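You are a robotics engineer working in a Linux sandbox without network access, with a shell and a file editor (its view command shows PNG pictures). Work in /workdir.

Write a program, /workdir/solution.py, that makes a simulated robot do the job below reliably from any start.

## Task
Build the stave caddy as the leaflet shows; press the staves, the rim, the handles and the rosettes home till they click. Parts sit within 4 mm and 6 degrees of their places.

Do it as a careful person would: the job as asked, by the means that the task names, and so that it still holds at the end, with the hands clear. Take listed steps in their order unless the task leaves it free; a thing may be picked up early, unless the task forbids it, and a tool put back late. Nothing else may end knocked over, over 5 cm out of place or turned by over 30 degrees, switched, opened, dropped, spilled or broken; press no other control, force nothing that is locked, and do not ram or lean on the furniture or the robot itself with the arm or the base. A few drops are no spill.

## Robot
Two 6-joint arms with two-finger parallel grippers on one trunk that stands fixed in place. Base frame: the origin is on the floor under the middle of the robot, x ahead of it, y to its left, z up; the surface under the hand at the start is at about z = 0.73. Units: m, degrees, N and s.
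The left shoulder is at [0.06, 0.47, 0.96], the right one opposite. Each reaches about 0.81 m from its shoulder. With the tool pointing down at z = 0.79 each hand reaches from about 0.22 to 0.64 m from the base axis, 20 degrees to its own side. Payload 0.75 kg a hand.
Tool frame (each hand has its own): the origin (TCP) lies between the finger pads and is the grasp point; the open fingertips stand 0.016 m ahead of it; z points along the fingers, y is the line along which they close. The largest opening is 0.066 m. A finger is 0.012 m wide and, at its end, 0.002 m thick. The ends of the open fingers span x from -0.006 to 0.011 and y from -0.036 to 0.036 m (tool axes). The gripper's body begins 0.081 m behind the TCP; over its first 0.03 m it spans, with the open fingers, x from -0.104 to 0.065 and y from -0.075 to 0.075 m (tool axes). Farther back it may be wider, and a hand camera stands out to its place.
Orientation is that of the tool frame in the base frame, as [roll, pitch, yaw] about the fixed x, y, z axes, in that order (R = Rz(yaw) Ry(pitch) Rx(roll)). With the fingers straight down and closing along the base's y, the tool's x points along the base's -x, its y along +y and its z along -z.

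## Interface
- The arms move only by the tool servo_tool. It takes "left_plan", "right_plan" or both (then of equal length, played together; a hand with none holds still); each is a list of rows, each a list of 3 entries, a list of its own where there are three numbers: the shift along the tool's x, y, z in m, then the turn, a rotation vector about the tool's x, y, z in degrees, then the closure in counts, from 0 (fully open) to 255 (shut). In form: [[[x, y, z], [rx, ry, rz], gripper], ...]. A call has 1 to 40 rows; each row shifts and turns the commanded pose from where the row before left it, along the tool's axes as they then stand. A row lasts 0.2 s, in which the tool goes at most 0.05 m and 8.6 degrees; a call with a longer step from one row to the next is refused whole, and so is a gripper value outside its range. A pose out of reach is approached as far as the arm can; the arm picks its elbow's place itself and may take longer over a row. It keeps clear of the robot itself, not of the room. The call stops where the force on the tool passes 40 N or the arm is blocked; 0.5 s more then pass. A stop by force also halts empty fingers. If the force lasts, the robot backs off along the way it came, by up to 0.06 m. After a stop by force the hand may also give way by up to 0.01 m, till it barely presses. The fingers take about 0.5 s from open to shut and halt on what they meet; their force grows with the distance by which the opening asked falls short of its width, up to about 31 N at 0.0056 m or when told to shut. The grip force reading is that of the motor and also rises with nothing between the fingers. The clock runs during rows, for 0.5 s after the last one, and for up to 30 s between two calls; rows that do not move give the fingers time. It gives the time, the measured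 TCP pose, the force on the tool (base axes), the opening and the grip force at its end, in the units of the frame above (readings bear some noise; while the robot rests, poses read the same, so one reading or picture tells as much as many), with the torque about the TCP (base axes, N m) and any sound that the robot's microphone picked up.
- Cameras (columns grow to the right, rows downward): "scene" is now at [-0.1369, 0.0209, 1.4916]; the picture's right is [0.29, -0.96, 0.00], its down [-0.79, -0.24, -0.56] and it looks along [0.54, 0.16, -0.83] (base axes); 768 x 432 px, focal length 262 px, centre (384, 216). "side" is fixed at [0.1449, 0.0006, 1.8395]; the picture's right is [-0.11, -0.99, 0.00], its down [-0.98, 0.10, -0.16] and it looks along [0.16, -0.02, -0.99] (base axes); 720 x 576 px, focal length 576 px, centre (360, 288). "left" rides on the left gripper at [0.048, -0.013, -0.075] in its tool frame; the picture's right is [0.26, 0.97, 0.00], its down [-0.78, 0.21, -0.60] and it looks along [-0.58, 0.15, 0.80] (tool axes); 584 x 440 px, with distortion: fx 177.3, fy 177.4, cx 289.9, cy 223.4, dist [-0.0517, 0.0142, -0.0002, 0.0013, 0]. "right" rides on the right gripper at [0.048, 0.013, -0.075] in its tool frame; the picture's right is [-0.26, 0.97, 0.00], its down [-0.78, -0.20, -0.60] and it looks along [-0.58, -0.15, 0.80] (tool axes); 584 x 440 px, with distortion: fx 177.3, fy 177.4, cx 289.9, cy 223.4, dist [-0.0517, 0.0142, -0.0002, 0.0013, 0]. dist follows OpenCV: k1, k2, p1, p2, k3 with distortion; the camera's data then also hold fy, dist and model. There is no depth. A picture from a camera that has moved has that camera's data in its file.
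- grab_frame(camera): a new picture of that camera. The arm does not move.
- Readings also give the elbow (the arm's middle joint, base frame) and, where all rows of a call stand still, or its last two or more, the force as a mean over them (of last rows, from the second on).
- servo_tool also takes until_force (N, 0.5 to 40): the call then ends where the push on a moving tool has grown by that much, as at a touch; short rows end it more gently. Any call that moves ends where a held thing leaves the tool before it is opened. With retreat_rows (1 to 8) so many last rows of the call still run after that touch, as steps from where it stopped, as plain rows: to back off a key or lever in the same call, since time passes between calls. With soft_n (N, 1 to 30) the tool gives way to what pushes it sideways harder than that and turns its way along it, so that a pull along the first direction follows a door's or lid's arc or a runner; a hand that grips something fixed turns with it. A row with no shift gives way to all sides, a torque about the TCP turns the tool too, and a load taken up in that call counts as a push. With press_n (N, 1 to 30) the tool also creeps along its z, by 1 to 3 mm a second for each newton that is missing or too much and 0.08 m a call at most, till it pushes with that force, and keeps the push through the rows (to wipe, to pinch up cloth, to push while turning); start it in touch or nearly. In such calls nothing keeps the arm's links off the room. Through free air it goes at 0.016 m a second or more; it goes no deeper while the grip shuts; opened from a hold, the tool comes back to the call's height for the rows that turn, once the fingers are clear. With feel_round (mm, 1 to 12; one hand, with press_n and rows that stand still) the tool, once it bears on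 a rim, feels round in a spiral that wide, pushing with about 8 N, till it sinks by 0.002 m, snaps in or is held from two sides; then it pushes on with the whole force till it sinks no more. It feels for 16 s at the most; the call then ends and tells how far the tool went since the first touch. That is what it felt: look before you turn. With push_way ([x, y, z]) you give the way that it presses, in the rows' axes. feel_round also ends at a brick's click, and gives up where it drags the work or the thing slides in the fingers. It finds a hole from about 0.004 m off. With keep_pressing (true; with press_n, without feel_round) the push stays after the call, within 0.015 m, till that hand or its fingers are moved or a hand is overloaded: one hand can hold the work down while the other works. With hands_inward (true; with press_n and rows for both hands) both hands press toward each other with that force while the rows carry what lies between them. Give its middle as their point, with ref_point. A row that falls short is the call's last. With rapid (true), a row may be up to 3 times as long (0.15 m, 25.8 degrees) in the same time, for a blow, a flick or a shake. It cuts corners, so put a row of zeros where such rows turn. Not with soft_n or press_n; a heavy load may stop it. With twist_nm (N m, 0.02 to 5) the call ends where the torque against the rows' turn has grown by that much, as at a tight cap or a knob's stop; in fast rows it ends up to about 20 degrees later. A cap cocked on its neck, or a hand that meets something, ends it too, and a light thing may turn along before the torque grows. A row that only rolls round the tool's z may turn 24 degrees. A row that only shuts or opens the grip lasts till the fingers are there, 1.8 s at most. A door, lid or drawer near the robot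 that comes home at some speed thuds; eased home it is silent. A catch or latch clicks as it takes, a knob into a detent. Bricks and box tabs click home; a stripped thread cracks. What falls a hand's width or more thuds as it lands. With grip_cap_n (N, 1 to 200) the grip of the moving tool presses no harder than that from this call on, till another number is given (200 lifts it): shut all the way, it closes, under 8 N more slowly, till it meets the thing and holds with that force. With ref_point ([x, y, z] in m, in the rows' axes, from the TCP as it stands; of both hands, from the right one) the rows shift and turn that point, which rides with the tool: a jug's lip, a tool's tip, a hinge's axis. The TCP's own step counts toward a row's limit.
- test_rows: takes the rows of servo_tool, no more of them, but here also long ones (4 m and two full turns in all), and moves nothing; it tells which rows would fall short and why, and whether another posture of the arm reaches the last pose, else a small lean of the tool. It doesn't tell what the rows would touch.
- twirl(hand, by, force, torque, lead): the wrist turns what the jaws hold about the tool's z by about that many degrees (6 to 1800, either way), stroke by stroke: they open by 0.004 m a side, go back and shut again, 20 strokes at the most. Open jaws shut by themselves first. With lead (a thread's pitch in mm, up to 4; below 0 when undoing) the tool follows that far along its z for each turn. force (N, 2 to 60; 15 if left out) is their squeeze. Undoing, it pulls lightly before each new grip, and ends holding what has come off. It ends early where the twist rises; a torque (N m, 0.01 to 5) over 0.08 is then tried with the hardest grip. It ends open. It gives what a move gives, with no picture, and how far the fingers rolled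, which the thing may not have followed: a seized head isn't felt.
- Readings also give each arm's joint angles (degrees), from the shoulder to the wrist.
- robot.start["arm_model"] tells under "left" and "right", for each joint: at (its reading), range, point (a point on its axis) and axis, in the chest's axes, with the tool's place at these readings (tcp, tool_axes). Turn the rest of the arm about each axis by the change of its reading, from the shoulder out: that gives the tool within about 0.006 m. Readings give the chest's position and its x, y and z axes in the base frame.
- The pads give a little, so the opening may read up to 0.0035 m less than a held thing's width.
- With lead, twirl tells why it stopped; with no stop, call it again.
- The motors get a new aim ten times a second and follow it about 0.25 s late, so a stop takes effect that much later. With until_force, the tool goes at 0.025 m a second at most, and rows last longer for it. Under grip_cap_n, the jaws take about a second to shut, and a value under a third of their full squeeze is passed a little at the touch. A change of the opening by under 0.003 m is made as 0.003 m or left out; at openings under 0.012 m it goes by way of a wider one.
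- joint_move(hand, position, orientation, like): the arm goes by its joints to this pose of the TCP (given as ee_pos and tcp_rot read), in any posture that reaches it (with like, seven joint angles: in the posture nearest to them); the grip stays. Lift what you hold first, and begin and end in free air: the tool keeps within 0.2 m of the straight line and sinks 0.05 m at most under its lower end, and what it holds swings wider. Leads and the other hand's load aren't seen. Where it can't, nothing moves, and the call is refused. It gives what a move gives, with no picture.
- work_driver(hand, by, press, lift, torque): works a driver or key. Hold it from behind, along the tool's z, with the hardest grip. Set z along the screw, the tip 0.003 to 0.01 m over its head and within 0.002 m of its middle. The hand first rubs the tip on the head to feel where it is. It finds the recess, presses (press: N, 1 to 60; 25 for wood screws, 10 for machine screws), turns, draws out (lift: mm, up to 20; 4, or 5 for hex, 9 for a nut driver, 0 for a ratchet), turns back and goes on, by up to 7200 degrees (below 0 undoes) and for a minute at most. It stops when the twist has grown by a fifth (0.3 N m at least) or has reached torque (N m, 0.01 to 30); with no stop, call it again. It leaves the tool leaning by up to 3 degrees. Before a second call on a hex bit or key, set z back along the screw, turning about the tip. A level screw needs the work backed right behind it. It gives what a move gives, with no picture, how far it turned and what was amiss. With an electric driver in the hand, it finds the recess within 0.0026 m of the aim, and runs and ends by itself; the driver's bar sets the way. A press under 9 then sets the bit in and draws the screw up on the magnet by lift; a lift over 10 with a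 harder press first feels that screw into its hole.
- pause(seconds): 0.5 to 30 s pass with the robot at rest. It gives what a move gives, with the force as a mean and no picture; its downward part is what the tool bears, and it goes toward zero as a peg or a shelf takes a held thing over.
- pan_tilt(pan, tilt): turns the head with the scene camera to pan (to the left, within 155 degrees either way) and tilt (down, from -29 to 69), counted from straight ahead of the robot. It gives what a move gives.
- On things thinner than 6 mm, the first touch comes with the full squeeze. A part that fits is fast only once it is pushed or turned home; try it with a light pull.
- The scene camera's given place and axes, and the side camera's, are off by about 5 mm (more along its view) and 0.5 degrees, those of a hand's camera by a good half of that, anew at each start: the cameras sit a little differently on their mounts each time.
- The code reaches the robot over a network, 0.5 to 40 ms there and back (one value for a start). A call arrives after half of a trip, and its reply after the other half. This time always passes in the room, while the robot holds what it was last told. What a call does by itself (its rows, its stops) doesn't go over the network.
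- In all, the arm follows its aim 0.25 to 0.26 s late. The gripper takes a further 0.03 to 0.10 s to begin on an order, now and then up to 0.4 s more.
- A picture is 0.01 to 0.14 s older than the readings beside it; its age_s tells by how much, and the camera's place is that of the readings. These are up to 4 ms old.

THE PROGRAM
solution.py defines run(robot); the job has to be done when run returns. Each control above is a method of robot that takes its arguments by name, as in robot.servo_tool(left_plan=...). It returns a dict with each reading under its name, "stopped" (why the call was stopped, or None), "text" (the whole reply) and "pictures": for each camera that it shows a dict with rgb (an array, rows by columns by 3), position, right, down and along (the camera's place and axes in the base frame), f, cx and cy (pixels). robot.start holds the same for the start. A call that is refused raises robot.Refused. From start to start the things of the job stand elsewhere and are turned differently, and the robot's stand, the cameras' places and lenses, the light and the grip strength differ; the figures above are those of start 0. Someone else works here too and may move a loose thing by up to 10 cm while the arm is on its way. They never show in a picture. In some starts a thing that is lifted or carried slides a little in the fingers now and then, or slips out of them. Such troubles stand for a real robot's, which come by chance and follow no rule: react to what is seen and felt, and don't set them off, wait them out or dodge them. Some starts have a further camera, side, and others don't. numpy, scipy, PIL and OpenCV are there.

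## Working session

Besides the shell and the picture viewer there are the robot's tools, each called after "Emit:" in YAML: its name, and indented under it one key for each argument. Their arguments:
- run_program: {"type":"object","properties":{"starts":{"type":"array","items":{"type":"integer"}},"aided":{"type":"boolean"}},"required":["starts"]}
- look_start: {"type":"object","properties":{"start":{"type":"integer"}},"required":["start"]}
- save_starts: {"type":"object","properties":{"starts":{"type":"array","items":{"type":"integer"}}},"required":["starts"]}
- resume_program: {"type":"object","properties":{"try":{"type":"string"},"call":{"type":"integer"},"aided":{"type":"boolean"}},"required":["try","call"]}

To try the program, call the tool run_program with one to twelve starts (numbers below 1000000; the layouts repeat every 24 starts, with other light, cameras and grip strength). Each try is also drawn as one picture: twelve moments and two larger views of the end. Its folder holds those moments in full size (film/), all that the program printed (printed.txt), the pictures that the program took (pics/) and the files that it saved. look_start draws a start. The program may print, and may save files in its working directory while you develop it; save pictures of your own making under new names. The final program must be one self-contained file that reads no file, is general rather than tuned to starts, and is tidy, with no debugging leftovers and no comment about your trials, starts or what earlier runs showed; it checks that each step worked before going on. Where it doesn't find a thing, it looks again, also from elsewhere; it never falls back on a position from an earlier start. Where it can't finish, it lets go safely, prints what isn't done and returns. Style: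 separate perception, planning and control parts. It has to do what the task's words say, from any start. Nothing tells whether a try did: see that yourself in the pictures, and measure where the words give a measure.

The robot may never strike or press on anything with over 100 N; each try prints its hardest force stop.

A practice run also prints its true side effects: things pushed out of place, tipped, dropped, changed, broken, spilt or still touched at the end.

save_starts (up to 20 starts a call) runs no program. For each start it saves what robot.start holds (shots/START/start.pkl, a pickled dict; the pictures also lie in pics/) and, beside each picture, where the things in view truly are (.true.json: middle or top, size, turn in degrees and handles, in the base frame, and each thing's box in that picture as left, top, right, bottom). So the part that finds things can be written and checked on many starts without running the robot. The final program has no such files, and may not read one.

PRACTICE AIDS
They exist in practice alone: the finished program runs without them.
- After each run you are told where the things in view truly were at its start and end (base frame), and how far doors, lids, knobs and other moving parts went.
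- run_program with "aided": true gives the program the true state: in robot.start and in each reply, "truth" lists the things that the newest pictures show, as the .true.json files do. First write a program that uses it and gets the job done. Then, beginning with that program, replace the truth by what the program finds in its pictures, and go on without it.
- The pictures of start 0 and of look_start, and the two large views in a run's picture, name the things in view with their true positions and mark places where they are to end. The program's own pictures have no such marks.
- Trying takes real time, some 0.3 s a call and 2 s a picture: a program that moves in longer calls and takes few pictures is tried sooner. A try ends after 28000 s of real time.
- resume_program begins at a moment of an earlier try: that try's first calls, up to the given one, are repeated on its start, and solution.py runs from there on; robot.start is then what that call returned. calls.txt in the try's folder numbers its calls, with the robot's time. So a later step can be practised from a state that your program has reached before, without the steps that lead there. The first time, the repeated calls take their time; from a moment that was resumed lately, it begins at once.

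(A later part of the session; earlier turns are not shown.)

```bash
cd /workdir/dev; cat src/80_steps.py
```

```text
# ======================================================================================
# The job: its steps
# ======================================================================================

TCP = np.zeros(3)
TRIES = 10
BAND_PLAY, BAND_PINCH = 0.5 * MM, 0.5 * MM
TRIAL_SHIFTS = [(-0.4, 0), (-0.4, 0), (-1.9, 0), (1.1, 0), (-0.4, 1.5), (-0.4, -1.5)]


class Job(Scout):
    @property
    def clicks(self):
        return self.left.clicks + self.right.clicks

    @property
    def clicked(self):
        """Whether a click has been heard since the present part was taken."""
        return self.clicks > self.earlier_clicks

    def persist(self, arm, take, put, sits):
        """Takes a part and puts it in its place, again and again until it sits there."""
        self.misses, self.earlier_clicks = 0, self.clicks
        for self.tries in range(TRIES):
            try:
                if not arm.holds:
                    take(arm)
                    self.earlier_clicks = self.clicks
                put(arm)
            except Trouble as trouble:
                note("TROUBLE", trouble)
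                self.back_off(arm)
            if not arm.holds and sits(arm):
                return
        raise Trouble("it does not come to sit right")

    def back_off(self, arm):
        """Takes the hand straight up, with empty fingers a little apart; starts anew if it is stopped."""
        for _ in range(3):
            with contextlib.suppress(Trouble):
                arm.relax()
                if not arm.holds:
                    arm.grip(min(arm.width + 8 * MM, OPEN))
                arm.rise(max(self.crossing(arm) - arm.target[2, 3], 0), stride=0.02)
                return
        raise Trouble("the %s hand does not come clear" % arm.name)

    def push_home(self, arm, tool, point, depth, opening):
        """Pushes the load into its holes, from a pose at their mouths, and lets go once it has sunk by depth.

        It is not pressed where the hand has landed wide; after each miss it is aimed a little differently.
        """
        mouth = apply(tool, point)
        ahead, aside = TRIAL_SHIFTS[self.misses % len(TRIAL_SHIFTS)]
        aim = shifted(tool, spin(2, bearing(mouth - arm.chain.shoulder)) @ (ahead, aside, 0) * MM)
        for _ in range(4):
            arm.settle(shifted(aim, 4.5 * MM * UP), point, within=MM, tries=3)
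            before = arm.at(point) - apply(aim, point)
            arm.move(shifted(aim, -3 * MM * UP), stride=0.003, free=False)
            miss = arm.at(point) - apply(aim, point)
            note("land", before / MM, miss / MM)
            if miss[2] < -0.7 * MM or np.linalg.norm(miss[:2]) < 1.4 * MM:
                break
            arm.move(shifted(aim, 8 * MM * UP), stride=0.004, free=False)
        for followed, deeper in ((1.5 * MM, 1.2 * depth), (0.8 * depth, 2.2 * depth)):
            if not self.clicked and arm.at(point)[2] < mouth[2] - followed:
                arm.move(shifted(aim, -deeper * UP), stride=0.003, free=False)
        if not self.clicked:
            arm.press(aim, point, 16, mouth[2] - 0.018, mouth[2] - depth)
        note("try", ahead, aside, before / MM, miss / MM, (arm.at(point) - mouth) / MM, arm.force)
        if not self.clicked and arm.at(point)[2] > mouth[2] - depth:
            self.misses += 1
            arm.move(shifted(aim, 0.012 * UP), stride=0.004, free=False)
            if not self.rimmed or self.spot_caddy(arm.past_load(arm.look())):
                raise Trouble("it has missed its hole")
            # The caddy has come along, so the pin is in its hole after all.
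            note("STUCK")
            arm.move(shifted(aim, -2 * MM * UP), stride=0.003, free=False)
        arm.grip(opening)

    def tap_home(self, arm, point, place, blocks, give):
        """Sets the shut fingertips on a point, draws it over its place and presses; returns whether it bore them."""
        tool, tip = tapping_pose(arm.chain, point, blocks)
        arm.travel(shifted(tool, 6 * MM * UP), max(tool[2, 3] + 0.02, arm.target[2, 3]), 0)
        arm.settle(shifted(tool, 4 * MM * UP), tip, within=MM)
        arm.move(shifted(tool, -3 * MM * UP), stride=0.003, free=False)
        arm.bear(tool, tip, 5)
        if not self.clicked:
            arm.press(shifted(tool, place - point), tip, 31, point[2] - give)
        bore = arm.at(tip)[2] > point[2] - give
        arm.rise(0.025)
        return bore

    # The base

    def centre_base(self):
        """Hauls the base to where both arms reach it well."""
        points, room = sight_room([view for _, view in self.table_views], self.places["base"])
        spot, far, self.clearing = work_spot(points, room, self.places["base"])
        note("spot", spot[:2, 3], far[:2, 3])
        arm = self.right
        for _ in range(8):
            self.seek_caddy(arm)
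            base = self.places["base"]
            turn = wrap(yaw_of(spot) - yaw_of(base), 180)
            way, detour = (np.linalg.norm((end - base)[:2, 3]) for end in (spot, far))
            note("base", base[:2, 3], yaw_of(base))
            if way < 0.015 and abs(turn) < 18:
                break
            end, way = (far, detour) if abs(turn) > 20 + way / 0.0015 and way < detour else (spot, way)
            end = flat_pose(*end[:3, 3], yaw_of(base) + np.sign(turn) * min(abs(turn), 10 + way / 0.0015))
            other = self.left if arm is self.right else self.right
            if plan_haul(other.chain, base, end)[0] > plan_haul(arm.chain, base, end)[0] + 0.1:
                self.park(arm)
                arm = other
                continue
            try:
                self.haul(arm, base, end)
            except Trouble as trouble:
                note("TROUBLE", trouble)
            arm.relax()
            arm.rise(0.04)
            arm.closure = 0
        self.park(self.left)

    def haul(self, arm, start, end):
        merit, grip, width = plan_haul(arm.chain, start, end)
        note("haul", arm.name, width, merit, tilt_of(grip))
        corner = lowest_corner(30)
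        arm.travel(shifted(start @ grip, 6 * MM * UP), 0.85, width)
        arm.settle(shifted(start @ grip, 6 * MM * UP), corner, within=1.2 * MM)
        arm.move(shifted(start @ grip, -3 * MM * UP), stride=0.004, free=False)
        arm.bear(start @ grip, corner, 8)
        depth = arm.at(corner)[2]
        note("depth", (depth - BASE_TOP) / MM)
        if depth < BASE_TOP - 0.011:
            raise Trouble("the fingertips have missed the base")
        distance, angle = gap(start, end)
        count = int(max(distance / 0.018, angle / 8)) + 1
        for share in np.r_[np.arange(1, count + 1) / count, 1]:
            arm.bear(blend(start, end, share) @ grip, corner, 8)
            self.places["base"] = levelled(arm.tool @ inverse(grip), BASE_TOP)
            if arm.at(corner)[2] > depth + 3.5 * MM:
                raise Trouble("the fingertips have come out of the holes")

    # The pad

    def lay_pad(self):
        self.seek_caddy(self.right)
        self.pad_drift = np.zeros(3)
        self.persist(self.right, self.take_pad, self.put_pad, self.pad_sits)

    def take_pad(self, arm):
        pad = self.seek_pad()
        blocks = self.tray_blocks() + [Block(self.places["rim"], BASE_HALF, self.places["rim"][2, 3])]
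        easy, grip, pad, _ = best_transfer(arm.chain, pad_grips(), OPEN, (either_way(pad), blocks, 0.06),
                                           (either_way(self.places["base"]), [], 0.06))
        note("pad grip", pad[:3, 3] / MM, easy, 180 - tilt_of(grip), grip[:3, 3] / MM)
        if easy < 0 and ease(arm.chain, pad @ grip, OPEN, blocks, 0.06) < 0.2 and self.tries < TRIES / 2:
            self.places["pad"] = roomier_place(arm.chain, pad, blocks)
            self.slide_pad(arm, pad, self.places["pad"], blocks)
            raise Trouble("the pad had no room for the hand")
        arm.travel(shifted(pad @ grip, 0.045 * UP), SAFE_HEIGHT, OPEN)
        pads = find_pads(arm.look(), pad[:2, 3], 0.08, pad[2, 3], ANY_LEVEL)
        if not pads or gap(turned_like(pads[0], pad), pad)[0] > 0.015:
            raise Trouble("the pad is no longer where it was")
        pad = turned_like(pads[0], pad)
        arm.move(shifted(pad @ grip, 0.018 * UP))
        arm.settle(shifted(pad @ grip, 0.018 * UP))
        arm.move(pad @ grip, stride=0.008)
        held = inverse(pad) @ arm.tool
        arm.grip(0.052)
        note("pad width", arm.width, (held - grip)[:3, 3] / MM)
        if not arm.holds:
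            raise Trouble("the pad is not in the fingers")
        arm.load, arm.load_bodies = inverse(shifted(grip, (held - grip)[:3, 3] * [1, 0, 1])), [PAD_BODY]
        arm.taken_at = pad @ grip
        arm.rise(0.02)

    def slide_pad(self, arm, pad, end, blocks):
        """Sets both fingertips on the pad and slides it to another pose."""
        grip, width, lean = plan_slide(arm.chain, pad, end, blocks)
        note("slide", (end - pad)[:3, 3] / MM, wrap(yaw_of(end) - yaw_of(pad)), lean, width, yaw_of(pad @ grip), clearance(pad @ grip, width, blocks))
        arm.travel(shifted(pad @ grip, 0.11 * UP), self.floor, width)
        arm.move(shifted(pad @ grip, 8 * MM * UP), stride=0.02)
        arm.move(shifted(pad @ grip, -2 * MM * UP), stride=0.003, free=False)
        for share in np.linspace(0, 1, 6):
            arm.bear(blend(pad, end, share) @ grip, lowest_corner(lean), 6)
        self.back_off(arm)

    def put_pad(self, arm):
        self.seek_caddy(arm)
        base = shifted(self.places["base"], -self.pad_drift)
        tool = easiest(arm.chain, [place @ inverse(arm.load) for place in either_way(base)], arm.width)
        arm.travel(shifted(tool, 5 * MM * UP), BASE_TOP + 0.06)
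        arm.settle(shifted(tool, 5 * MM * UP))
        arm.move(shifted(tool, -0.5 * MM * UP), stride=0.003, free=False)
        arm.grip(OPEN)
        arm.rise(0.03)

    def pad_sits(self, arm):
        """Whether the pad lies in the middle of the base; a small miss is allowed for in the next try."""
        pad, base = self.sight_laid_pad(arm), self.places["base"]
        if pad is None:
            return False
        self.places["pad"] = pad
        distance, angle = gap(pad, base)
        if distance < 5 * MM:
            self.pad_drift += 0.6 * (pad - base)[:3, 3]
        return max(distance / MM, angle) < 2 + 0.25 * self.tries

    def mind_pad(self, arm):
        """Slides the pad back to the middle of the base if it has been jogged."""
        for _ in range(4):
            pad, base = self.sight_laid_pad(arm), self.places["base"]
            if pad is None:
                continue
            distance, angle = gap(pad, base)
            if distance < 3 * MM and angle < 4.5:
                return
            end = pose(blend(pad, base, 1.4)[:3, 3], blend(pad, base, 2 * (angle > 4))[:3, :3])
            with contextlib.suppress(Trouble):
                self.slide_pad(arm, pad, end, self.stave_blocks())
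        if pad is None:
            raise Trouble("the pad is no longer on the base")

    # The staves

    def set_staves(self):
        for self.slot in np.flatnonzero(self.racked):
            self.hole = self.free_holes()[-1]
            self.persist(self.right, self.take_stave, self.put_stave, self.stave_sits)
            self.racked[self.slot] = False
            self.mind_pad(self.right)
            checkpoint(self, "stave")

    def free_holes(self):
        """The base's empty holes, beginning with the one nearest to the right shoulder."""
        distances = np.linalg.norm(apply(self.places["base"], STAVE_HOLES) - self.right.chain.shoulder, axis=1)
        return [hole for hole in distances.argsort() if not self.standing[hole]]

    def stave_top(self):
        return apply(self.places["base"], STAVE_HOLES[self.hole] + (STAVE_TOP - BASE_TOP) * UP)

    def take_stave(self, arm):
        """Takes the next stave from the rack, to which it may yet slip back, or from where it has fallen."""
        if not self.racked[self.slot]:
            return self.gather_stave(arm)
        foot = apply(self.places["rack"], RACK_PLACES[self.slot])
        easy, (pick, _) = stave_grip(arm.chain, [(foot + STAVE_LENGTH * UP, 0.026, self.tray_blocks(without=self.slot), 0.11),
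                                                 (self.stave_top(), 0.02, self.stave_blocks(), 0.11)])
        note("stave", self.slot, "hole", self.hole, easy, 180 - tilt_of(pick))
        arm.travel(shifted(pick, 0.035 * UP), self.floor, 0.04)
        view = arm.look()
        rack, backing, each = fit_rack(view, self.places["rack"], self.racked)
        seen = apply(rack, RACK_PLACES[self.slot])
        note("racked", (seen - foot) / MM, backing, each[self.slot])
        if backing < 0.35:
            self.seek_rack()
            raise Trouble("the stave rack is no longer where it was")
        self.places["rack"], self.racked[self.slot] = rack, False
        if self.tries and fit_rack(view, rack, self.racked)[2][self.slot] > 0.88:
            return self.gather_stave(arm)
        self.close_on(arm, pose(seen), shifted(pick, -foot), 0.026, 0.012, [STAVE_BODY])
        self.racked[self.slot] = True
        if arm.width < 6 * MM and self.tries < 2:
            arm.grip(0.026)
            raise Trouble("the stave is at the fingers' edge")
        arm.rise(0.025)

    def gather_stave(self, arm):
        """Takes a fallen stave by its top; one on the base, or one that is hard to get at, is laid down elsewhere instead."""
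        stave = self.seek_stave()
        on_base = Block(self.places["base"], BASE_HALF, 1).distance(apply(stave, STAVE_AXIS)).min() < 0
        if not on_base:
            self.mind_pad(arm)
        self.hole = self.free_holes()[0]
        foot, blocks = self.stave_top() - STAVE_LENGTH * UP, self.low_blocks() + [surroundings(stave)]
        ends = [flat_pose(*foot, bearing(foot - arm.chain.shoulder) + turn) @ inverse(FROM_FOOT) for turn in range(-60, 61, 10)]
        easy, grip, stave, _ = best_transfer(arm.chain, end_grips(), 0.02, (either_way(stave), blocks, 0.1), (ends, self.stave_blocks(), 0.11))
        note("gather", on_base, easy, 180 - tilt_of(grip), self.hole)
        if on_base or easy < 0.1:
            self.move_stave(stave, blocks)
            raise Trouble("the stave had to be laid elsewhere")
        self.pick_stave(arm, stave, grip)

    def move_stave(self, stave, blocks):
        """Lays a stave on the right tray or, if the left hand gets at it better, in the clearing behind the base."""
        plans = []
        for arm, spots, price in (self.right, self.spare_spots(), 0), (self.left, [self.clearing], 0.3):
            beds = [way for bed in stave_beds(self.right.chain, spots, self.low_blocks()) for way in either_way(bed)]
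            easy, grip, _, bed = best_transfer(arm.chain, cross_grips(), 0.018, ([stave], blocks, 0.1), (beds, self.low_blocks(), 0.06))
            note("move stave", arm.name, easy, grip[:3, 3] / MM, 180 - tilt_of(grip), bed[:3, 3] / MM, yaw_of(bed))
            plans.append((min(easy, 0.5) - price, arm, grip, bed))
        merit, arm, grip, bed = max(plans, key=lambda plan: plan[0])
        if merit < -0.5:
            self.mistaken.append(stave)
            raise Trouble("the stave lies out of the hands' reach")
        if arm is self.left:
            self.park(self.right)
        try:
            self.pick_stave(arm, stave, grip)
            self.set_down(arm, bed @ FROM_FOOT @ inverse(arm.load))
            self.places["stave"] = bed
        finally:
            self.back_off(arm)
            self.park(self.left)

    def pick_stave(self, arm, stave, grip):
        """Takes a lying stave. If the fingers shut over it, it may lie against an edge, and is scraped towards the base."""
        self.places["stave"] = stave
        arm.travel(shifted(stave @ grip, 0.025 * UP), self.floor, 0.04)
        seen, likeness = fit_lying_stave([self.past_upright(arm.look())], stave, [0], range(-8, 9, 2))
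        note("lying again", apply(inverse(stave), seen[:3, 3]) / MM, gap(seen, stave)[1], likeness)
        if likeness < 0.1:
            self.mistaken.append(stave)
            raise Trouble("the stave is no longer where it was")
        self.reach_for(arm, seen, grip, 0.018, 0.012 * UP)
        arm.move(shifted(seen @ grip, -7 * MM * UP), stride=0.003, free=False)
        arm.load, arm.load_bodies = inverse(arm.tool) @ seen @ FROM_FOOT, [STAVE_BODY]
        arm.grip(0)
        note("picked", arm.width, (arm.tool - seen @ grip)[:3, 3] / MM, arm.force)
        if not arm.holds:
            tool = arm.tool
            inward = tool[:3, 1] * np.sign(tool[:3, 1] @ (self.places["base"] - tool)[:3, 3])
            for way in (-7, 5, 14):
                arm.bear(shifted(tool, way * MM * inward), FINGERTIP * UP, 4)
            raise Trouble("the stave is not in the fingers")
        if not 5.7 * MM < arm.width < 12 * MM:
            self.mistaken.append(stave)
            arm.grip(0.03)
            raise Trouble("that was no stave")
        arm.rise(0.04)

    def put_stave(self, arm):
        """Sights the stave and the base together, then pushes it in; a hand that leans far sees the base only from over the hole."""
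        rotation = holding_pose(arm.chain, self.stave_top(), arm.load, self.stave_blocks())[:3, :3]
        leaning = rotation[2, 2] > -0.67

        def upright(foot):
            return grip_at(foot, turn_onto(rotation @ arm.load[:3, 2], UP) @ rotation, arm.load[:3, 3])

        def sight(view, close):
            stave, backing = sight_held_stave([view, close], arm.tool, arm.tool @ arm.load)
            note("held", apply(inverse(arm.tool), stave[:3, 3]) / MM - arm.load[:3, 3] / MM, tilt_of(stave), backing)
            if backing < 0.35:
                raise Trouble("the stave is not to be seen in the fingers")
            arm.load = inverse(arm.tool) @ stave

        if leaning:
            view = self.seek_caddy(arm)
            arm.travel(upright(self.stave_top() + 0.016 * UP), self.crossing(arm))
            sight(view, arm.look())
            arm.move(upright(self.stave_top() + 0.016 * UP), upright(self.stave_top() - 0.072 * UP))
        else:
            arm.travel(upright(apply(self.places["base"], (0, 0, 0.1))), self.crossing(arm))
            view = arm.look()
            self.confirm_caddy(arm, arm.past_load(view))
            arm.travel(upright(apply(self.places["base"], (0, 0, 0.028))), arm.target[2, 3])
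        close = arm.look()
        sight(view, close)
        self.confirm_caddy(arm, arm.past_load(close))
        hole, foot = apply(self.places["base"], STAVE_HOLES[self.hole]), arm.load[:3, 3]
        arm.move(upright(hole + 0.028 * UP))
        arm.move(upright(hole + 0.004 * UP))
        self.offered = True
        self.push_home(arm, upright(hole), foot, 5.5 * MM, 0.02)
        arm.rise(0.035)

    def stave_sits(self, arm):
        """Whether a stave stands in the hole; if none has clicked, the fingertips feel for it and press it home."""
        offered, self.offered, firm, absent = self.offered, False, 0, 0
        while offered and not self.clicked and firm < 2 and absent < 2:
            arm.closure = 0
            views = [self.seek_caddy(arm) for _ in range(2)]
            _, top, backing = sight_loose_stave(views, self.stave_top() - (STAVE_LENGTH - MM) * UP)
            note("in hole?", (top - self.stave_top()) / MM, backing, self.marks[self.hole])
            if self.tap_home(arm, top if backing > 0.3 else self.stave_top(), self.stave_top(), self.stave_blocks(), 6 * MM):
                firm += 1
            else:
                absent += 0.25 if backing > 0.5 else 1
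            note("tapped", self.clicked, firm, absent)
        self.standing[self.hole] = offered and absent < 2
        return self.standing[self.hole]

    # The bands

    def slip_on_bands(self):
        self.park(self.right)
        while self.layers < len(BANDS):
            self.colour = BANDS[self.layers]
            self.persist(self.left, self.take_band, self.put_band, self.band_sits)
            self.layers += 1
            checkpoint(self, "band")
        self.park(self.left)

    def band_places(self, depth):
        """The poses of a band whose underside is so far below the staves' tops."""
        return either_way(levelled(self.places["base"], STAVE_TOP - depth))

    def take_band(self, arm):
        ends = self.band_places(0.012), self.stave_blocks(), 0.05
        if self.caught is not None:
            return self.free_band(arm, *plan_hooking(arm.chain, self.caught, self.stave_blocks(), ends)[1:3])
        easy, grip, band, _ = plan_hooking(arm.chain, self.seek_band(self.colour), self.band_blocks(), ends)
        note("band grip", band[:3, 3] / MM, tilt_of(band), easy, 180 - tilt_of(grip), grip[:3, 3] / MM)
        arm.travel(shifted(band @ grip, 0.07 * UP), SAFE_HEIGHT, 0.04)
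        seen, backing = fit_band([arm.look().shrunk(2)], band)
        note("band again", (seen - band)[:3, 3] / MM, backing)
        if backing < 0.4:
            raise Trouble("the band is no longer where it was")
        self.hook(arm, seen, grip)
        self.lift_clear(arm)

    def free_band(self, arm, grip, band):
        """Lifts off a band that has caught on the staves' tops."""
        note("free", band[2, :2], grip[:3, 3] / MM, 180 - tilt_of(grip), ease(arm.chain, band @ grip, 0.022, self.stave_blocks()))
        arm.travel(shifted(band @ grip, 0.04 * band[:3, 2]), SAFE_HEIGHT, 0.022)
        self.hook(arm, band, grip)
        arm.rise(STAVE_TOP + 0.02 - apply(band, np.vstack(BAND_BODY))[:, 2].min(), stride=0.006)
        arm.taken_at = easiest(arm.chain, [place @ grip for place in either_way(self.places[self.colour])], 0.022)

    def hook(self, arm, band, grip):
        """A grip would squash a band. So the fingers leave its wall some play, and roll until it hangs in them."""
        self.reach_for(arm, shifted(band, 4 * MM * band[:3, 2]), grip, 0.022, 0.018 * band[:3, 2])
        arm.move(band @ grip, stride=0.003, free=False)
        arm.taken_at, miss = band @ grip, apply(inverse(band @ grip), arm.at(TCP))
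        note("band reached", miss / MM)
        grip = grip @ pose(miss * [1, 0, 1])
        self.leave_play(arm)
        droop = np.degrees(np.arctan((arm.width - BAND_WALL) / (16 * MM)))
        arm.move(band @ about_wall(droop + 5) @ grip, stride=0.003, free=False)
        note("rolled", arm.width)
        if arm.width < BAND_WALL - BAND_PINCH:
            arm.grip(0.022)
            raise Trouble("the fingers pinch the band")
        arm.hooking, arm.load, arm.load_bodies = arm.closure, inverse(about_wall(droop) @ grip), BAND_BODY

    def leave_play(self, arm):
        """Shuts the fingers on a band's wall, which they do only roughly, until they leave it the right play."""
        width = BAND_WALL + BAND_PLAY
        for attempt in range(9):
            arm.grip(width)
            note("band play", arm.width, width)
            excess = arm.width - BAND_WALL - BAND_PLAY
            if arm.holds:
                break
            if -0.6 * MM < excess < (0.35 + 0.1 * attempt) * MM:
                return
            width = BAND_WALL + BAND_PLAY - np.clip(0.3 * excess, -0.25 * MM, 0.25 * MM)
            arm.grip(0.014)
        arm.grip(0.022)
        raise Trouble("the fingers pinch the band")

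    def reach_for(self, arm, part, grip, width, offset):
        """Comes to a part from this offset, with the fingers so far apart; returns the grip that it has got to."""
        tool = arm.taken_at = part @ grip
        arm.closure = closure_for(width)
        arm.move(shifted(tool, offset), stride=0.02)
        arm.settle(shifted(tool, offset), within=1.2 * MM, tries=3)
        arm.move(tool, stride=0.008)
        miss = apply(inverse(tool), arm.at(TCP))
        note("reached", miss / MM)
        if np.linalg.norm(miss) > 7 * MM:
            raise Trouble("the fingers have met something")
        return grip @ pose(miss * [1, 0, 1])

    def close_on(self, arm, part, grip, width, depth, bodies):
        arm.load, arm.load_bodies = inverse(self.reach_for(arm, part, grip, width, depth * UP)), bodies
        arm.grip(0)
        note("closed", arm.width)
        if not arm.holds:
            raise Trouble("it is not in the fingers")

    def set_down(self, arm, tool):
        """Lets go of the load at this pose of the tool."""
        above = shifted(tool, (max(PLATFORM_EDGE + 0.1 - tool[0, 3], 0), 0, 0.04))
        arm.travel(above, self.crossing(arm))
        arm.move(shifted(tool, 0.02 * UP), shifted(tool, MM * UP), stride=0.008, free=False)
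        arm.grip(min(arm.width + 0.016, OPEN))
        arm.rise(0.04)

    def put_back(self, arm):
        self.set_down(arm, arm.taken_at)

    def lift_clear(self, arm):
        """Lifts the load off the tray and, where the robot's platform stands out over it, draws it forward."""
        arm.rise(0.03)
        nearest = apply(arm.tool @ arm.load, np.vstack(arm.load_bodies))[:, 0].min()
        if nearest < PLATFORM_EDGE + 0.015:
            arm.move(shifted(arm.target, (PLATFORM_EDGE + 0.02 - nearest, 0, 0)), stride=0.015)

    def hover(self, arm, places, blocks=()):
        """Holds the load at the easiest of these poses and takes a picture."""
        tool = easiest(arm.chain, [place @ inverse(arm.load) for place in places], arm.width, blocks, 0.02)
        arm.travel(tool, max(tool[2, 3], self.crossing(arm)))
        return arm.look()

    def confirm_caddy(self, arm, view):
        if not self.spot_caddy(view):
            self.seek_caddy(arm)
            raise Trouble("the base is no longer where it was")

    def put_band(self, arm):
        """Hooks the band's far corner over the staves, draws it back until the near one clears them, and lowers it."""
        views, tools, taken = [], [], arm.load
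        near = np.sign(inverse(taken)[:3, 3]) * [1, 1, 0]

        def sight(view):
            views.append(view)
            tools.append(arm.tool)
            arm.load, contrast = sight_held_band(views, tools, taken)
            if contrast < 0.52 or arm.width < BAND_WALL - BAND_PINCH:
                self.set_down(arm, shifted(arm.taken_at, 0.022 * UP))
                raise Trouble("the band does not hang right in the fingers")
            self.confirm_caddy(arm, arm.past_load(view))

        def held_at(drawn, up, tilt):
            band = turned_like(self.band_places(0)[0], arm.tool @ arm.load)
            turn = from_rotvec(tilt * np.cross(near, UP) * [1, 0.6, 0])
            return band @ pose((drawn * near + up * UP) * MM, turn) @ inverse(arm.load)

        sight(self.hover(arm, self.band_places(-0.035)))
        arm.move(held_at(-3, 18, 8))
        sight(arm.look())
        arm.settle(held_at(-3, 13, 8), arm.load[:3, 3], within=0.8 * MM)
        checkpoint(self, "low")
        for stage in [held_at(-3, 0, 8)], [held_at(-1, -1, 8)], [held_at(-1, -6, 4), held_at(-0.5, -13, 1)]:
            arm.move(*stage, stride=0.003, free=False)
            note("stage", apply(inverse(held_at(0, 0, 0) @ arm.load), apply(arm.tool, arm.load[:3, 3])) / MM * (near + UP))
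            checkpoint(self, "low")
        arm.grip(0.03)
        arm.rise(0.05)

    def band_sits(self, arm):
        """Whether the band lies level round the staves; one that has caught on them is noted."""
        arm.closure, views = 0, []
        for _ in range(2):
            views.append(self.past_staves(self.seek_caddy(arm)))
            band = sight_placed_band(views, self.places["base"], self.layers)
            sits = band is not None and tilt_of(band) < 4 and gap(band, levelled(self.places["base"], self.layer_height()))[0] < 9 * MM
            self.caught = None if sits else band
            if sits:
                return True
        return False
```

```bash
cd /workdir/dev; cat src/82_top.py src/90_run.py src/47_handle.py
```

```text
    # The rim

    def fit_on_rim(self):
        self.persist(self.right, self.take_rim, self.put_rim, self.rim_sits)
        self.rimmed = True

    def take_rim(self, arm):
        rim = self.seek_rim()
        easy, grip, rim, _ = best_transfer(arm.chain, rim_grips(), 0.04, (either_way(rim), self.tray_blocks(), 0.1),
                                           (either_way(self.rim_seat()), [], 0.05))
        note("rim grip", rim[:3, 3] / MM, easy, 180 - tilt_of(grip), grip[:3, 3] / MM)
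        arm.travel(shifted(rim @ grip, 0.05 * UP), self.floor, 0.05)
        seen, backing = fit_rim(arm.look(), rim, (6, 6, 3, 1, 1, 3))
        note("rim again", (seen - rim)[:3, 3] / MM, tilt_of(seen), backing)
        if backing < 0.5:
            raise Trouble("the rim is no longer where it was")
        self.close_on(arm, seen, grip, 0.04, 0.014, RIM_BODY)
        self.lift_clear(arm)

    def put_rim(self, arm):
        hand = inverse(arm.load)
        aside = pose((-0.04 * hand[:3, 0] - 2.1 * hand[:3, 3]) * [1, 1, 0])
        seat = easiest(arm.chain, [seat @ hand for seat in either_way(self.rim_seat())], arm.width) @ arm.load
        view = self.hover(arm, [shifted(seat, 0.04 * UP) @ aside])
        load, backing = fit_load(view, arm.tool, arm.load, rim_outline)
        if backing < 0.5:
            self.put_back(arm)
            raise Trouble("the rim is not to be seen in the fingers")
        arm.load = load
        self.confirm_caddy(arm, arm.past_load(view))
        tool = turned_like(self.rim_seat(RIM_THICKNESS), seat) @ inverse(load)
        arm.move(shifted(tool, 0.025 * UP), shifted(tool, 0.005 * UP))
        self.push_home(arm, tool, load[:3, 3], 4.5 * MM, 0.036)
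        arm.rise(0.035)

    def rim_sits(self, arm):
        """Whether the rim is on the staves; if it has not clicked yet, both fingertips press it home."""
        for _ in range(3):
            arm.closure = 0
            view = self.look_at(arm, self.rim_seat()[:3, 3], 0.16) or arm.look()
            guesses = [self.rim_seat(), self.rim_seat(6 * MM)] + rim_guesses(view, self.rim_seat()[:2, 3], 0.2, STAVE_TOP)
            rim, backing = max((fit_rim(view, guess, (4, 4, 4, 2, 2, 2)) for guess in guesses), key=lambda fit: fit[1])
            note("rim on", (rim - self.rim_seat())[:3, 3] / MM, tilt_of(rim), backing, self.clicked)
            if backing < 0.6 or rim[2, 3] > STAVE_TOP + 9 * MM or tilt_of(rim) > 5:
                return False
            self.places["base"] = turned_like(levelled(rim, BASE_TOP), self.places["base"])
            if self.clicked:
                return True
            plans = [(grip_at(rim[:3, 3], rim[:3, :3] @ hand_down(yaw, lean), lowest_corner(lean)), lean)
                     for yaw in (0, 180) for lean in range(-24, 41, 8)]
            tool, lean = max(plans, key=lambda plan: ease(arm.chain, plan[0], OPEN, lift=0.03) - abs(plan[1]) / 100)
            arm.travel(shifted(tool, 8 * MM * UP), self.floor, OPEN)
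            arm.settle(shifted(tool, 6 * MM * UP), lowest_corner(lean), within=MM)
            arm.move(shifted(tool, -2 * MM * UP), stride=0.003, free=False)
            if not self.clicked:
                arm.press(tool, lowest_corner(lean), 31, STAVE_TOP - 6 * MM)
            arm.rise(0.03)
        return self.clicked or rim[2, 3] < STAVE_TOP + 2 * MM

    # The handles

    def fit_on_handles(self):
        for self.seat in sorted(HANDLE_SEATS, key=lambda seat: -(self.rim_seat() @ seat)[0, 3]):
            self.persist(self.right, self.take_handle, self.put_handle, self.handle_sits)
            self.handles.append(self.seat)
            self.on_rim.append(apply(self.seat, HANDLE_BODY))
            checkpoint(self, "handle")

    def take_handle(self, arm):
        handle = self.seek_handle()
        easy, grip, handle, _ = best_transfer(arm.chain, handle_grips(), 0.03, (either_way(handle), [], 0.06),
                                              (either_way(self.rim_seat() @ self.seat), [], 0.06))
        note("handle grip", easy, 180 - tilt_of(grip))
        arm.travel(shifted(handle @ grip, 0.055 * UP), self.floor, 0.03)
        self.close_on(arm, handle, grip, 0.03, 0.045, [HANDLE_BODY])
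        arm.rise(0.025)

    def put_handle(self, arm):
        self.floor = TOP_HEIGHT
        view = self.hover(arm, either_way(self.rim_seat(0.06) @ self.seat))
        self.confirm_caddy(arm, arm.past_load(view))
        hovering = arm.tool @ arm.load
        arm.move(turned_like(self.rim_seat(0.06) @ self.seat, hovering) @ inverse(arm.load))
        arm.move(turned_like(self.rim_seat(0.018) @ self.seat, hovering) @ inverse(arm.load))
        close = arm.look()
        self.spot_caddy(arm.past_load(close))
        arm.load = sight_held_handle([view, close], arm.tool, arm.load)
        tool = turned_like(self.rim_seat(HANDLE_PEG) @ self.seat, hovering) @ inverse(arm.load)
        self.push_home(arm, tool, arm.load[:3, 3], 4 * MM, 0.026)
        arm.rise(0.055)

    def handle_sits(self, arm):
        """Whether a handle stands in its holes; one that has not clicked yet is pressed home."""
        for _ in range(3):
            arm.closure = 0
            view = self.seek_caddy(arm)
            seat = self.rim_seat() @ self.seat
            shares = [handle_shows(view, shifted(seat, above * UP)) for above in (0, 5 * MM)]
            note("handle on", shares, self.clicked)
            if self.clicked or max(shares) < 0.4:
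                return self.clicked
            top = apply(seat, (HANDLE_TOP + 4 * MM) * UP)
            bore = self.tap_home(arm, top, top, self.caddy_blocks(), 9 * MM)
        return self.clicked or bore

    # The rosettes

    def fit_on_rosettes(self):
        for self.hole in ROSETTE_HOLES:
            self.persist(self.right, self.take_rosette, self.put_rosette, self.rosette_sits)
            self.on_rim.append(ROSETTE_BODY + self.hole - ROSETTE_PIN * UP)
            checkpoint(self, "rosette")

    def rosette_place(self, above):
        """The pose of a rosette whose pin ends so far above the mouth of its hole."""
        return self.rim_seat(above) @ pose(self.hole)

    def take_rosette(self, arm):
        """Takes a rosette; one that has tipped over where it is hard to get at is laid down elsewhere instead."""
        rosette = self.seek_rosette()
        blocks = self.tray_blocks() + self.caddy_blocks() + [Block(pose(), (1, 1), min(rosette[2, 3], TRAY))]
        self.rosettes.insert(0, rosette)
        plan = best_transfer(arm.chain, rosette_grips(), 0.042, (level_ways(rosette), blocks, 0.06),
                             (any_way(self.rosette_place(-ROSETTE_PIN)), self.caddy_blocks(), 0.06))
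        note("rosette grip", plan[0], 180 - tilt_of(plan[1]), 180 - tilt_of(plan[2] @ plan[1]))
        if plan[0] < 0 and tilt_of(rosette) > 10:
            places = handy_places(arm.chain, rosette, self.spare_spots(), rosette_grips(), 0.042, blocks)
            easy, grip, _, place = best_transfer(arm.chain, tipped_grips(), 0.042, ([rosette], blocks, 0.06), (places, blocks, 0.06))
            note("rosette move", easy, 180 - tilt_of(rosette @ grip), place[:3, 3] / MM)
            if easy > plan[0] + 0.1:
                self.pick_rosette(arm, rosette, grip)
                self.set_down(arm, place @ inverse(arm.load))
                self.rosettes[0] = place
                raise Trouble("the rosette had no room for the hand")
        self.pick_rosette(arm, plan[2], plan[1])
        self.rosettes.pop(0)

    def pick_rosette(self, arm, rosette, grip):
        arm.travel(shifted(rosette @ grip, 0.035 * UP), self.floor, 0.05)
        face = apply(rosette, ROSETTE_FACE * UP)
        seen, likeness = fit_rosette([arm.look()], rosette)
        shift = apply(seen, ROSETTE_FACE * UP) - face
        note("rosette again", shift / MM, tilt_of(seen), likeness)
        if likeness < 0.25 or np.linalg.norm(shift) > 0.012 or abs(tilt_of(seen) - tilt_of(rosette)) > 10:
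            raise Trouble("the rosette is no longer where it was")
        self.close_on(arm, shifted(rosette, shift), grip, 0.042, 0.014, [ROSETTE_BODY])
        if arm.width < 0.016:
            arm.grip(0.042)
            raise Trouble("the rosette has tipped in the fingers")
        arm.rise(0.03)

    def put_rosette(self, arm):
        tools = [place @ inverse(arm.load) for place in any_way(self.rosette_place(-ROSETTE_PIN))]
        rotation = easiest(arm.chain, tools, 0.04, self.caddy_blocks())[:3, :3]

        def held_at(above):
            return grip_at(self.rosette_place(above)[:3, 3], rotation, arm.load[:3, 3])

        arm.travel(held_at(0.05), self.crossing(arm))
        self.confirm_caddy(arm, arm.past_load(arm.look()))
        arm.move(held_at(0.05), held_at(0.006))
        view = arm.look()
        self.spot_caddy(arm.past_load(view))
        load, backing = sight_held_rosette(view, arm.tool, arm.load)
        if backing < 0.45:
            self.put_back(arm)
            raise Trouble("the rosette is not to be seen in the fingers")
        arm.load = load
        self.sound_pin(arm, shifted(held_at(0), self.rim_seat()[:3, :3] @ (np.sign(self.hole) * (-8, 7, 0) * MM)))
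        self.push_home(arm, held_at(0), arm.load[:3, 3], 3 * MM, 0.04)
        arm.rise(0.03)

    def sound_pin(self, arm, tool):
        """Sets the pin on the rim beside its hole; where it bears tells how far the rosette is along the camera's line of sight."""
        pin = arm.load[:3, 3]
        arm.move(shifted(tool, 7 * MM * UP))
        arm.settle(shifted(tool, 6 * MM * UP), pin, within=1.5 * MM, tries=2)
        arm.move(shifted(tool, -4 * MM * UP), stride=0.003, free=False)
        arm.bear(tool, pin, 4)
        lower = np.clip(arm.at(pin)[2] - apply(tool, pin)[2] + 0.3 * MM, -5 * MM, 5 * MM)
        sight = unit(apply(arm.tool @ arm.load, ROSETTE_FACE * UP) - (arm.tool @ arm.chain.mount())[:3, 3])
        shift = sight * lower * -sight[2] / (sight[2] ** 2 + 0.12)
        note("sounded", (arm.at(pin) - apply(tool, pin)) / MM, arm.force, shift / MM)
        arm.relax()
        note("again", (sight_held_rosette(arm.look(), arm.tool, arm.load)[0] - arm.load)[:3, 3] / MM)
        arm.load = shifted(arm.load, np.array([*shift[:2], -lower]) @ arm.tool[:3, :3])
        arm.rise(0.008, stride=0.004)

    def rosette_sits(self, arm):
        """Whether a rosette is in its hole; one that has not clicked yet is pressed home."""
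        for _ in range(3):
            arm.closure = 0
            view = self.seek_caddy(arm)
            seat = self.rosette_place(-ROSETTE_PIN)
            seen = find_rosettes(view, seat[:2, 3], 0.03, seat[2, 3])
            note("rosette on", [(s - seat)[:3, 3] / MM for s in seen], self.clicked)
            if self.clicked or not seen:
                return self.clicked
            top = apply(seat, (HEART_TOP + 3 * MM) * UP)
            bore = self.tap_home(arm, top, top, self.caddy_blocks(), 9 * MM)
        return self.clicked or bore

    def withdraw(self):
        """Sets down what is still held and takes both hands clear."""
        for arm, step in itertools.product((self.left, self.right), (self.back_off, self.put_back, self.park)):
            if step != self.put_back or arm.holds:
                with contextlib.suppress(Trouble, arm.robot.Refused):
                    step(arm)


def run(robot):
    job = Job(robot)
    steps = [("finding the kit", job.get_ready), ("bringing the base within reach", job.centre_base), ("the pad", job.lay_pad),
             ("the staves", job.set_staves), ("the bands", job.slip_on_bands), ("the rim", job.fit_on_rim),
             ("the handles", job.fit_on_handles), ("the rosettes", job.fit_on_rosettes)]
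    for done, (name, step) in enumerate(steps):
        try:
            step()
        except (Trouble, robot.Refused) as trouble:
            print("Stopped, as %s. Not done: %s." % (trouble, ", ".join(name for name, _ in steps[done:])))
            break
    else:
        print("The caddy is built.")
    job.withdraw()


def handle_outline(place, eye):
    """Points and tangents of a handle's outer outline, as seen from the eye."""
    corners = apply(place, HANDLE_CORNERS)
    bars = np.roll(corners, -1, 0) - corners
    rays = unit(corners - eye)
    facing = np.sign((eye - place[:3, 3]) @ place[:3, 1])
    sides = facing * unit(np.cross(bars, rays))
    straight = (corners + HANDLE_RADIUS * sides)[:, None] + np.linspace(0.05, 0.95, 12)[:, None] * bars[:, None]
    before = np.roll(sides, 1, 0)
    onward = facing * np.cross(rays, before)
    bends = np.arccos(np.clip((before * sides).sum(1), -1, 1))[:, None, None] * np.linspace(0.2, 0.8, 4)[:, None]
    outward = np.cos(bends) * before[:, None] + np.sin(bends) * onward[:, None]
    points = np.concatenate([straight, corners[:, None] + HANDLE_RADIUS * outward], 1)
    tangents = np.concatenate([np.broadcast_to(unit(bars)[:, None], straight.shape), np.cross(rays[:, None], outward)], 1)
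    return points.reshape(-1, 3), tangents.reshape(-1, 3)


def sight_held_handle(views, tool, load):
    """The pose in the tool frame of the handle in the fingers; the last view was taken at this tool pose."""
    views = [view.riding_with(views[-1]) for view in views]
    change, marks = fit_outline(views, lambda c, eye: handle_outline(tool @ nudged(load, c), eye), (3, 0.5, 1.5, 0.5, 0.7, 0.5),
                                reaches=(5, 3, 2, 1.5))
    note("held handle", change, support(marks))
    return nudged(load, change * [1, 0, 1, 0, 1, 0])


def handle_shows(view, place):
    """The share of a handle's top that the view shows grey and wrapped."""
    top = apply(place, np.linspace(*HANDLE_CORNERS[1:3], 24))
    pixels = view.project(top[view.shows(top)])
    if len(pixels) < 8:
        return 0.0
    red, _, blue = view.read(pixels).T
    return np.mean((view.read(pixels, roughness(view)) > 0.4) & (blue > 0.68 * red))


def redness(view):
    if "red" not in view.cache:
        view.cache["red"] = np.log(view.rgb + 10) @ np.float32([100, -170, 70])
    return view.cache["red"]


def yarn_colours(view):
    return np.log(view.rgb + 10) @ np.float32([[150, 0], [-200, 60], [50, 0]])


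def heart_outline(place):
    points, tangents = circles(HEART_TOP * UP, HEART_RADIUS, 24)
    return apply(place, points), tangents @ place[:3, :3].T


def rosette_likeness(view, middle, places):
    """How well rosettes at these poses explain the red and the cream about a point (1 at best)."""
    points = Chart(middle, 0.03, middle[2], 1.25 * MM).points
    points = points[view.shows(points)]
    if not len(points):
        return np.zeros(len(places))
    pixels = view.project(points)
    red, blue = view.read(pixels, redness(view)), view.read(pixels)[:, 2] + 10
    plain, full = np.percentile(red, (40, 97))
    red = np.clip(2 * (red - plain) / max(full - plain, 30) - 0.4, 0, 1)
    cream = np.clip(2 * blue / np.average(blue, weights=red + 1e-3) - 2.4, 0, 1) * (1 - red)
    eyes, rays = (view.eye - places[:, None, :3, 3]) @ places[:, :3, :3], (points - view.eye) @ places[:, :3, :3]
    depths = []
    for height, radius, half in ROSETTE_BALLS:
        eye, ray = (eyes - height * UP) / (radius, radius, half), rays / (radius, radius, half)
        nearest = -(eye * ray).sum(-1) / (ray * ray).sum(-1)
        inside = (1 - ((eye + nearest[..., None] * ray) ** 2).sum(-1)) / (ray * ray).sum(-1)
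        depths.append(np.where(inside > 0, nearest - np.sqrt(np.abs(inside)), np.inf))
    petals, heart, _ = (depths == np.min(depths, 0)) & np.isfinite(depths)
    return (petals @ (2 * red - 1) + heart @ (2 * cream - 1)) / (red.sum() + heart.sum(1) + 30)


def fit_rosette(views, place, rise=0.1):
    """The pose of a rosette that stands or has tipped over, from a guess, and its likeness.

    rise is how far (mm) it may be from the guessed height.
    """
    middle = apply(place, ROSETTE_FACE * UP)

    def likeness(places):
        return np.mean([rosette_likeness(view, middle, np.array(places)) for view in views], 0)

    def lying(x, y, way, tilt=ROSETTE_TIPPED):
        turn = spin(2, way) @ spin(1, tilt)
        return pose((*middle[:2] + np.array([x, y]) * MM - ROSETTE_FACE * turn[:2, 2], place[2, 3]), turn)

    shift, marks = fit_outline(views, lambda shift, eye: heart_outline(shifted(lying(0, 0, 0, 0), shift * MM)), (3, 3, rise),
                               layer=redness, reaches=(4, 3, 2))
    standing = shifted(lying(0, 0, 0, 0), shift * MM)
    trials = list(itertools.product(range(-8, 9, 4), range(-8, 9, 4), range(0, 360, 45)))
    start = trials[likeness([lying(*trial) for trial in trials]).argmax()]
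    best, score = climb(lambda trials: likeness([lying(*trial) for trial in trials]), start, (1.5, 1.5, 12), 3)
    return max((standing, (likeness([standing])[0] + support(marks)) / 2), (lying(*best), score), key=lambda fit: fit[1])


def find_rosettes(view, middle, half, z):
    """Poses at which the view seems to show rosettes whose pins end at height z."""
    chart = Chart(middle, half, z + ROSETTE_FACE, 1.5 * MM)
    layer = view.shows(chart.points) * np.clip(chart.of(view, redness(view)), 0, 70)

    def paint(x, y):
        r = np.hypot(x, y) / ROSETTE_RADIUS
        petals, around = (r > 0.3) & (r < 0.9), (r > 1.2) & (r < 1.6)
        return petals / petals.sum() - around / around.sum()

    guesses = [pose((x, y, z)) for x, y, _, score in chart.matches(layer, paint, 0.025, [0], 4, 0.025) if score > 14]
    fits = [fit_rosette([view], guess) for guess in guesses]
    return [place for place, likeness in fits if likeness > 0.36]


PETAL_MIDDLES = np.array([spin(2, turn) @ PETAL_MIDDLE for turn in range(0, 360, 60) for _ in range(9)])
PETAL_NORMALS = np.array([heading(turn + along) for turn in range(0, 360, 60) for along in range(-80, 81, 20)])


def rosette_outline(place, swell):
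    """Points and tangents of a rosette's petals and heart; blur makes the red seem to swell."""
    heart, around = circles(HEART_TOP * UP, HEART_RADIUS - swell, 24)
    points = np.vstack([PETAL_MIDDLES + (PETAL_RADIUS + swell) * PETAL_NORMALS, heart])
    return apply(place, points), np.vstack([np.cross(UP, PETAL_NORMALS), around]) @ place[:3, :3].T


def sight_held_rosette(view, tool, load):
    """The pose in the tool frame of a rosette that may have slid or tipped in the fingers, and the fit's support.

    Its distance and its tilt show less clearly than its slide, and count less.
    """
    view, middle = view.riding_with(view), apply(load, ROSETTE_FACE * UP)
    sight = unit(middle - apply(inverse(tool), view.eye))
    squashed = tool @ np.diag([1, min(view.width / 0.029, 1), 1, 1])

    def slid(change):
        shift = (np.array([change[0], change[1], 0]) + change[2] * sight) * MM
        return pose(middle + shift, from_rotvec([change[3], change[4], 0])) @ pose(-middle) @ load @ flat_pose(0, 0, 0, change[5])

    def outline(change, eye):
        return rosette_outline(squashed @ slid(change), change[6] * MM)

    trials = np.array([(x, 0, 0, 0, pitch, turn, 0) for x in range(-8, 9, 2) for pitch in (-10, 0, 10) for turn in range(-30, 30, 6)])
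    scores = [edge_strength(view, *outline(trial, view.eye))[0].mean() for trial in trials]
    fits = [fit_outline([view], outline, (4, 0.5, 1.5, 5, 8, 100, 0.3), start, yarn_colours) for start in trials[np.argsort(scores)[-3:]]]
    change, marks = max(fits, key=lambda fit: support(fit[1]))
    note("held rosette", change, support(marks), view.width)
    return slid(change * [1, 1, 0.7, 0.7, 0.7, 1, 1]), support(marks)
```

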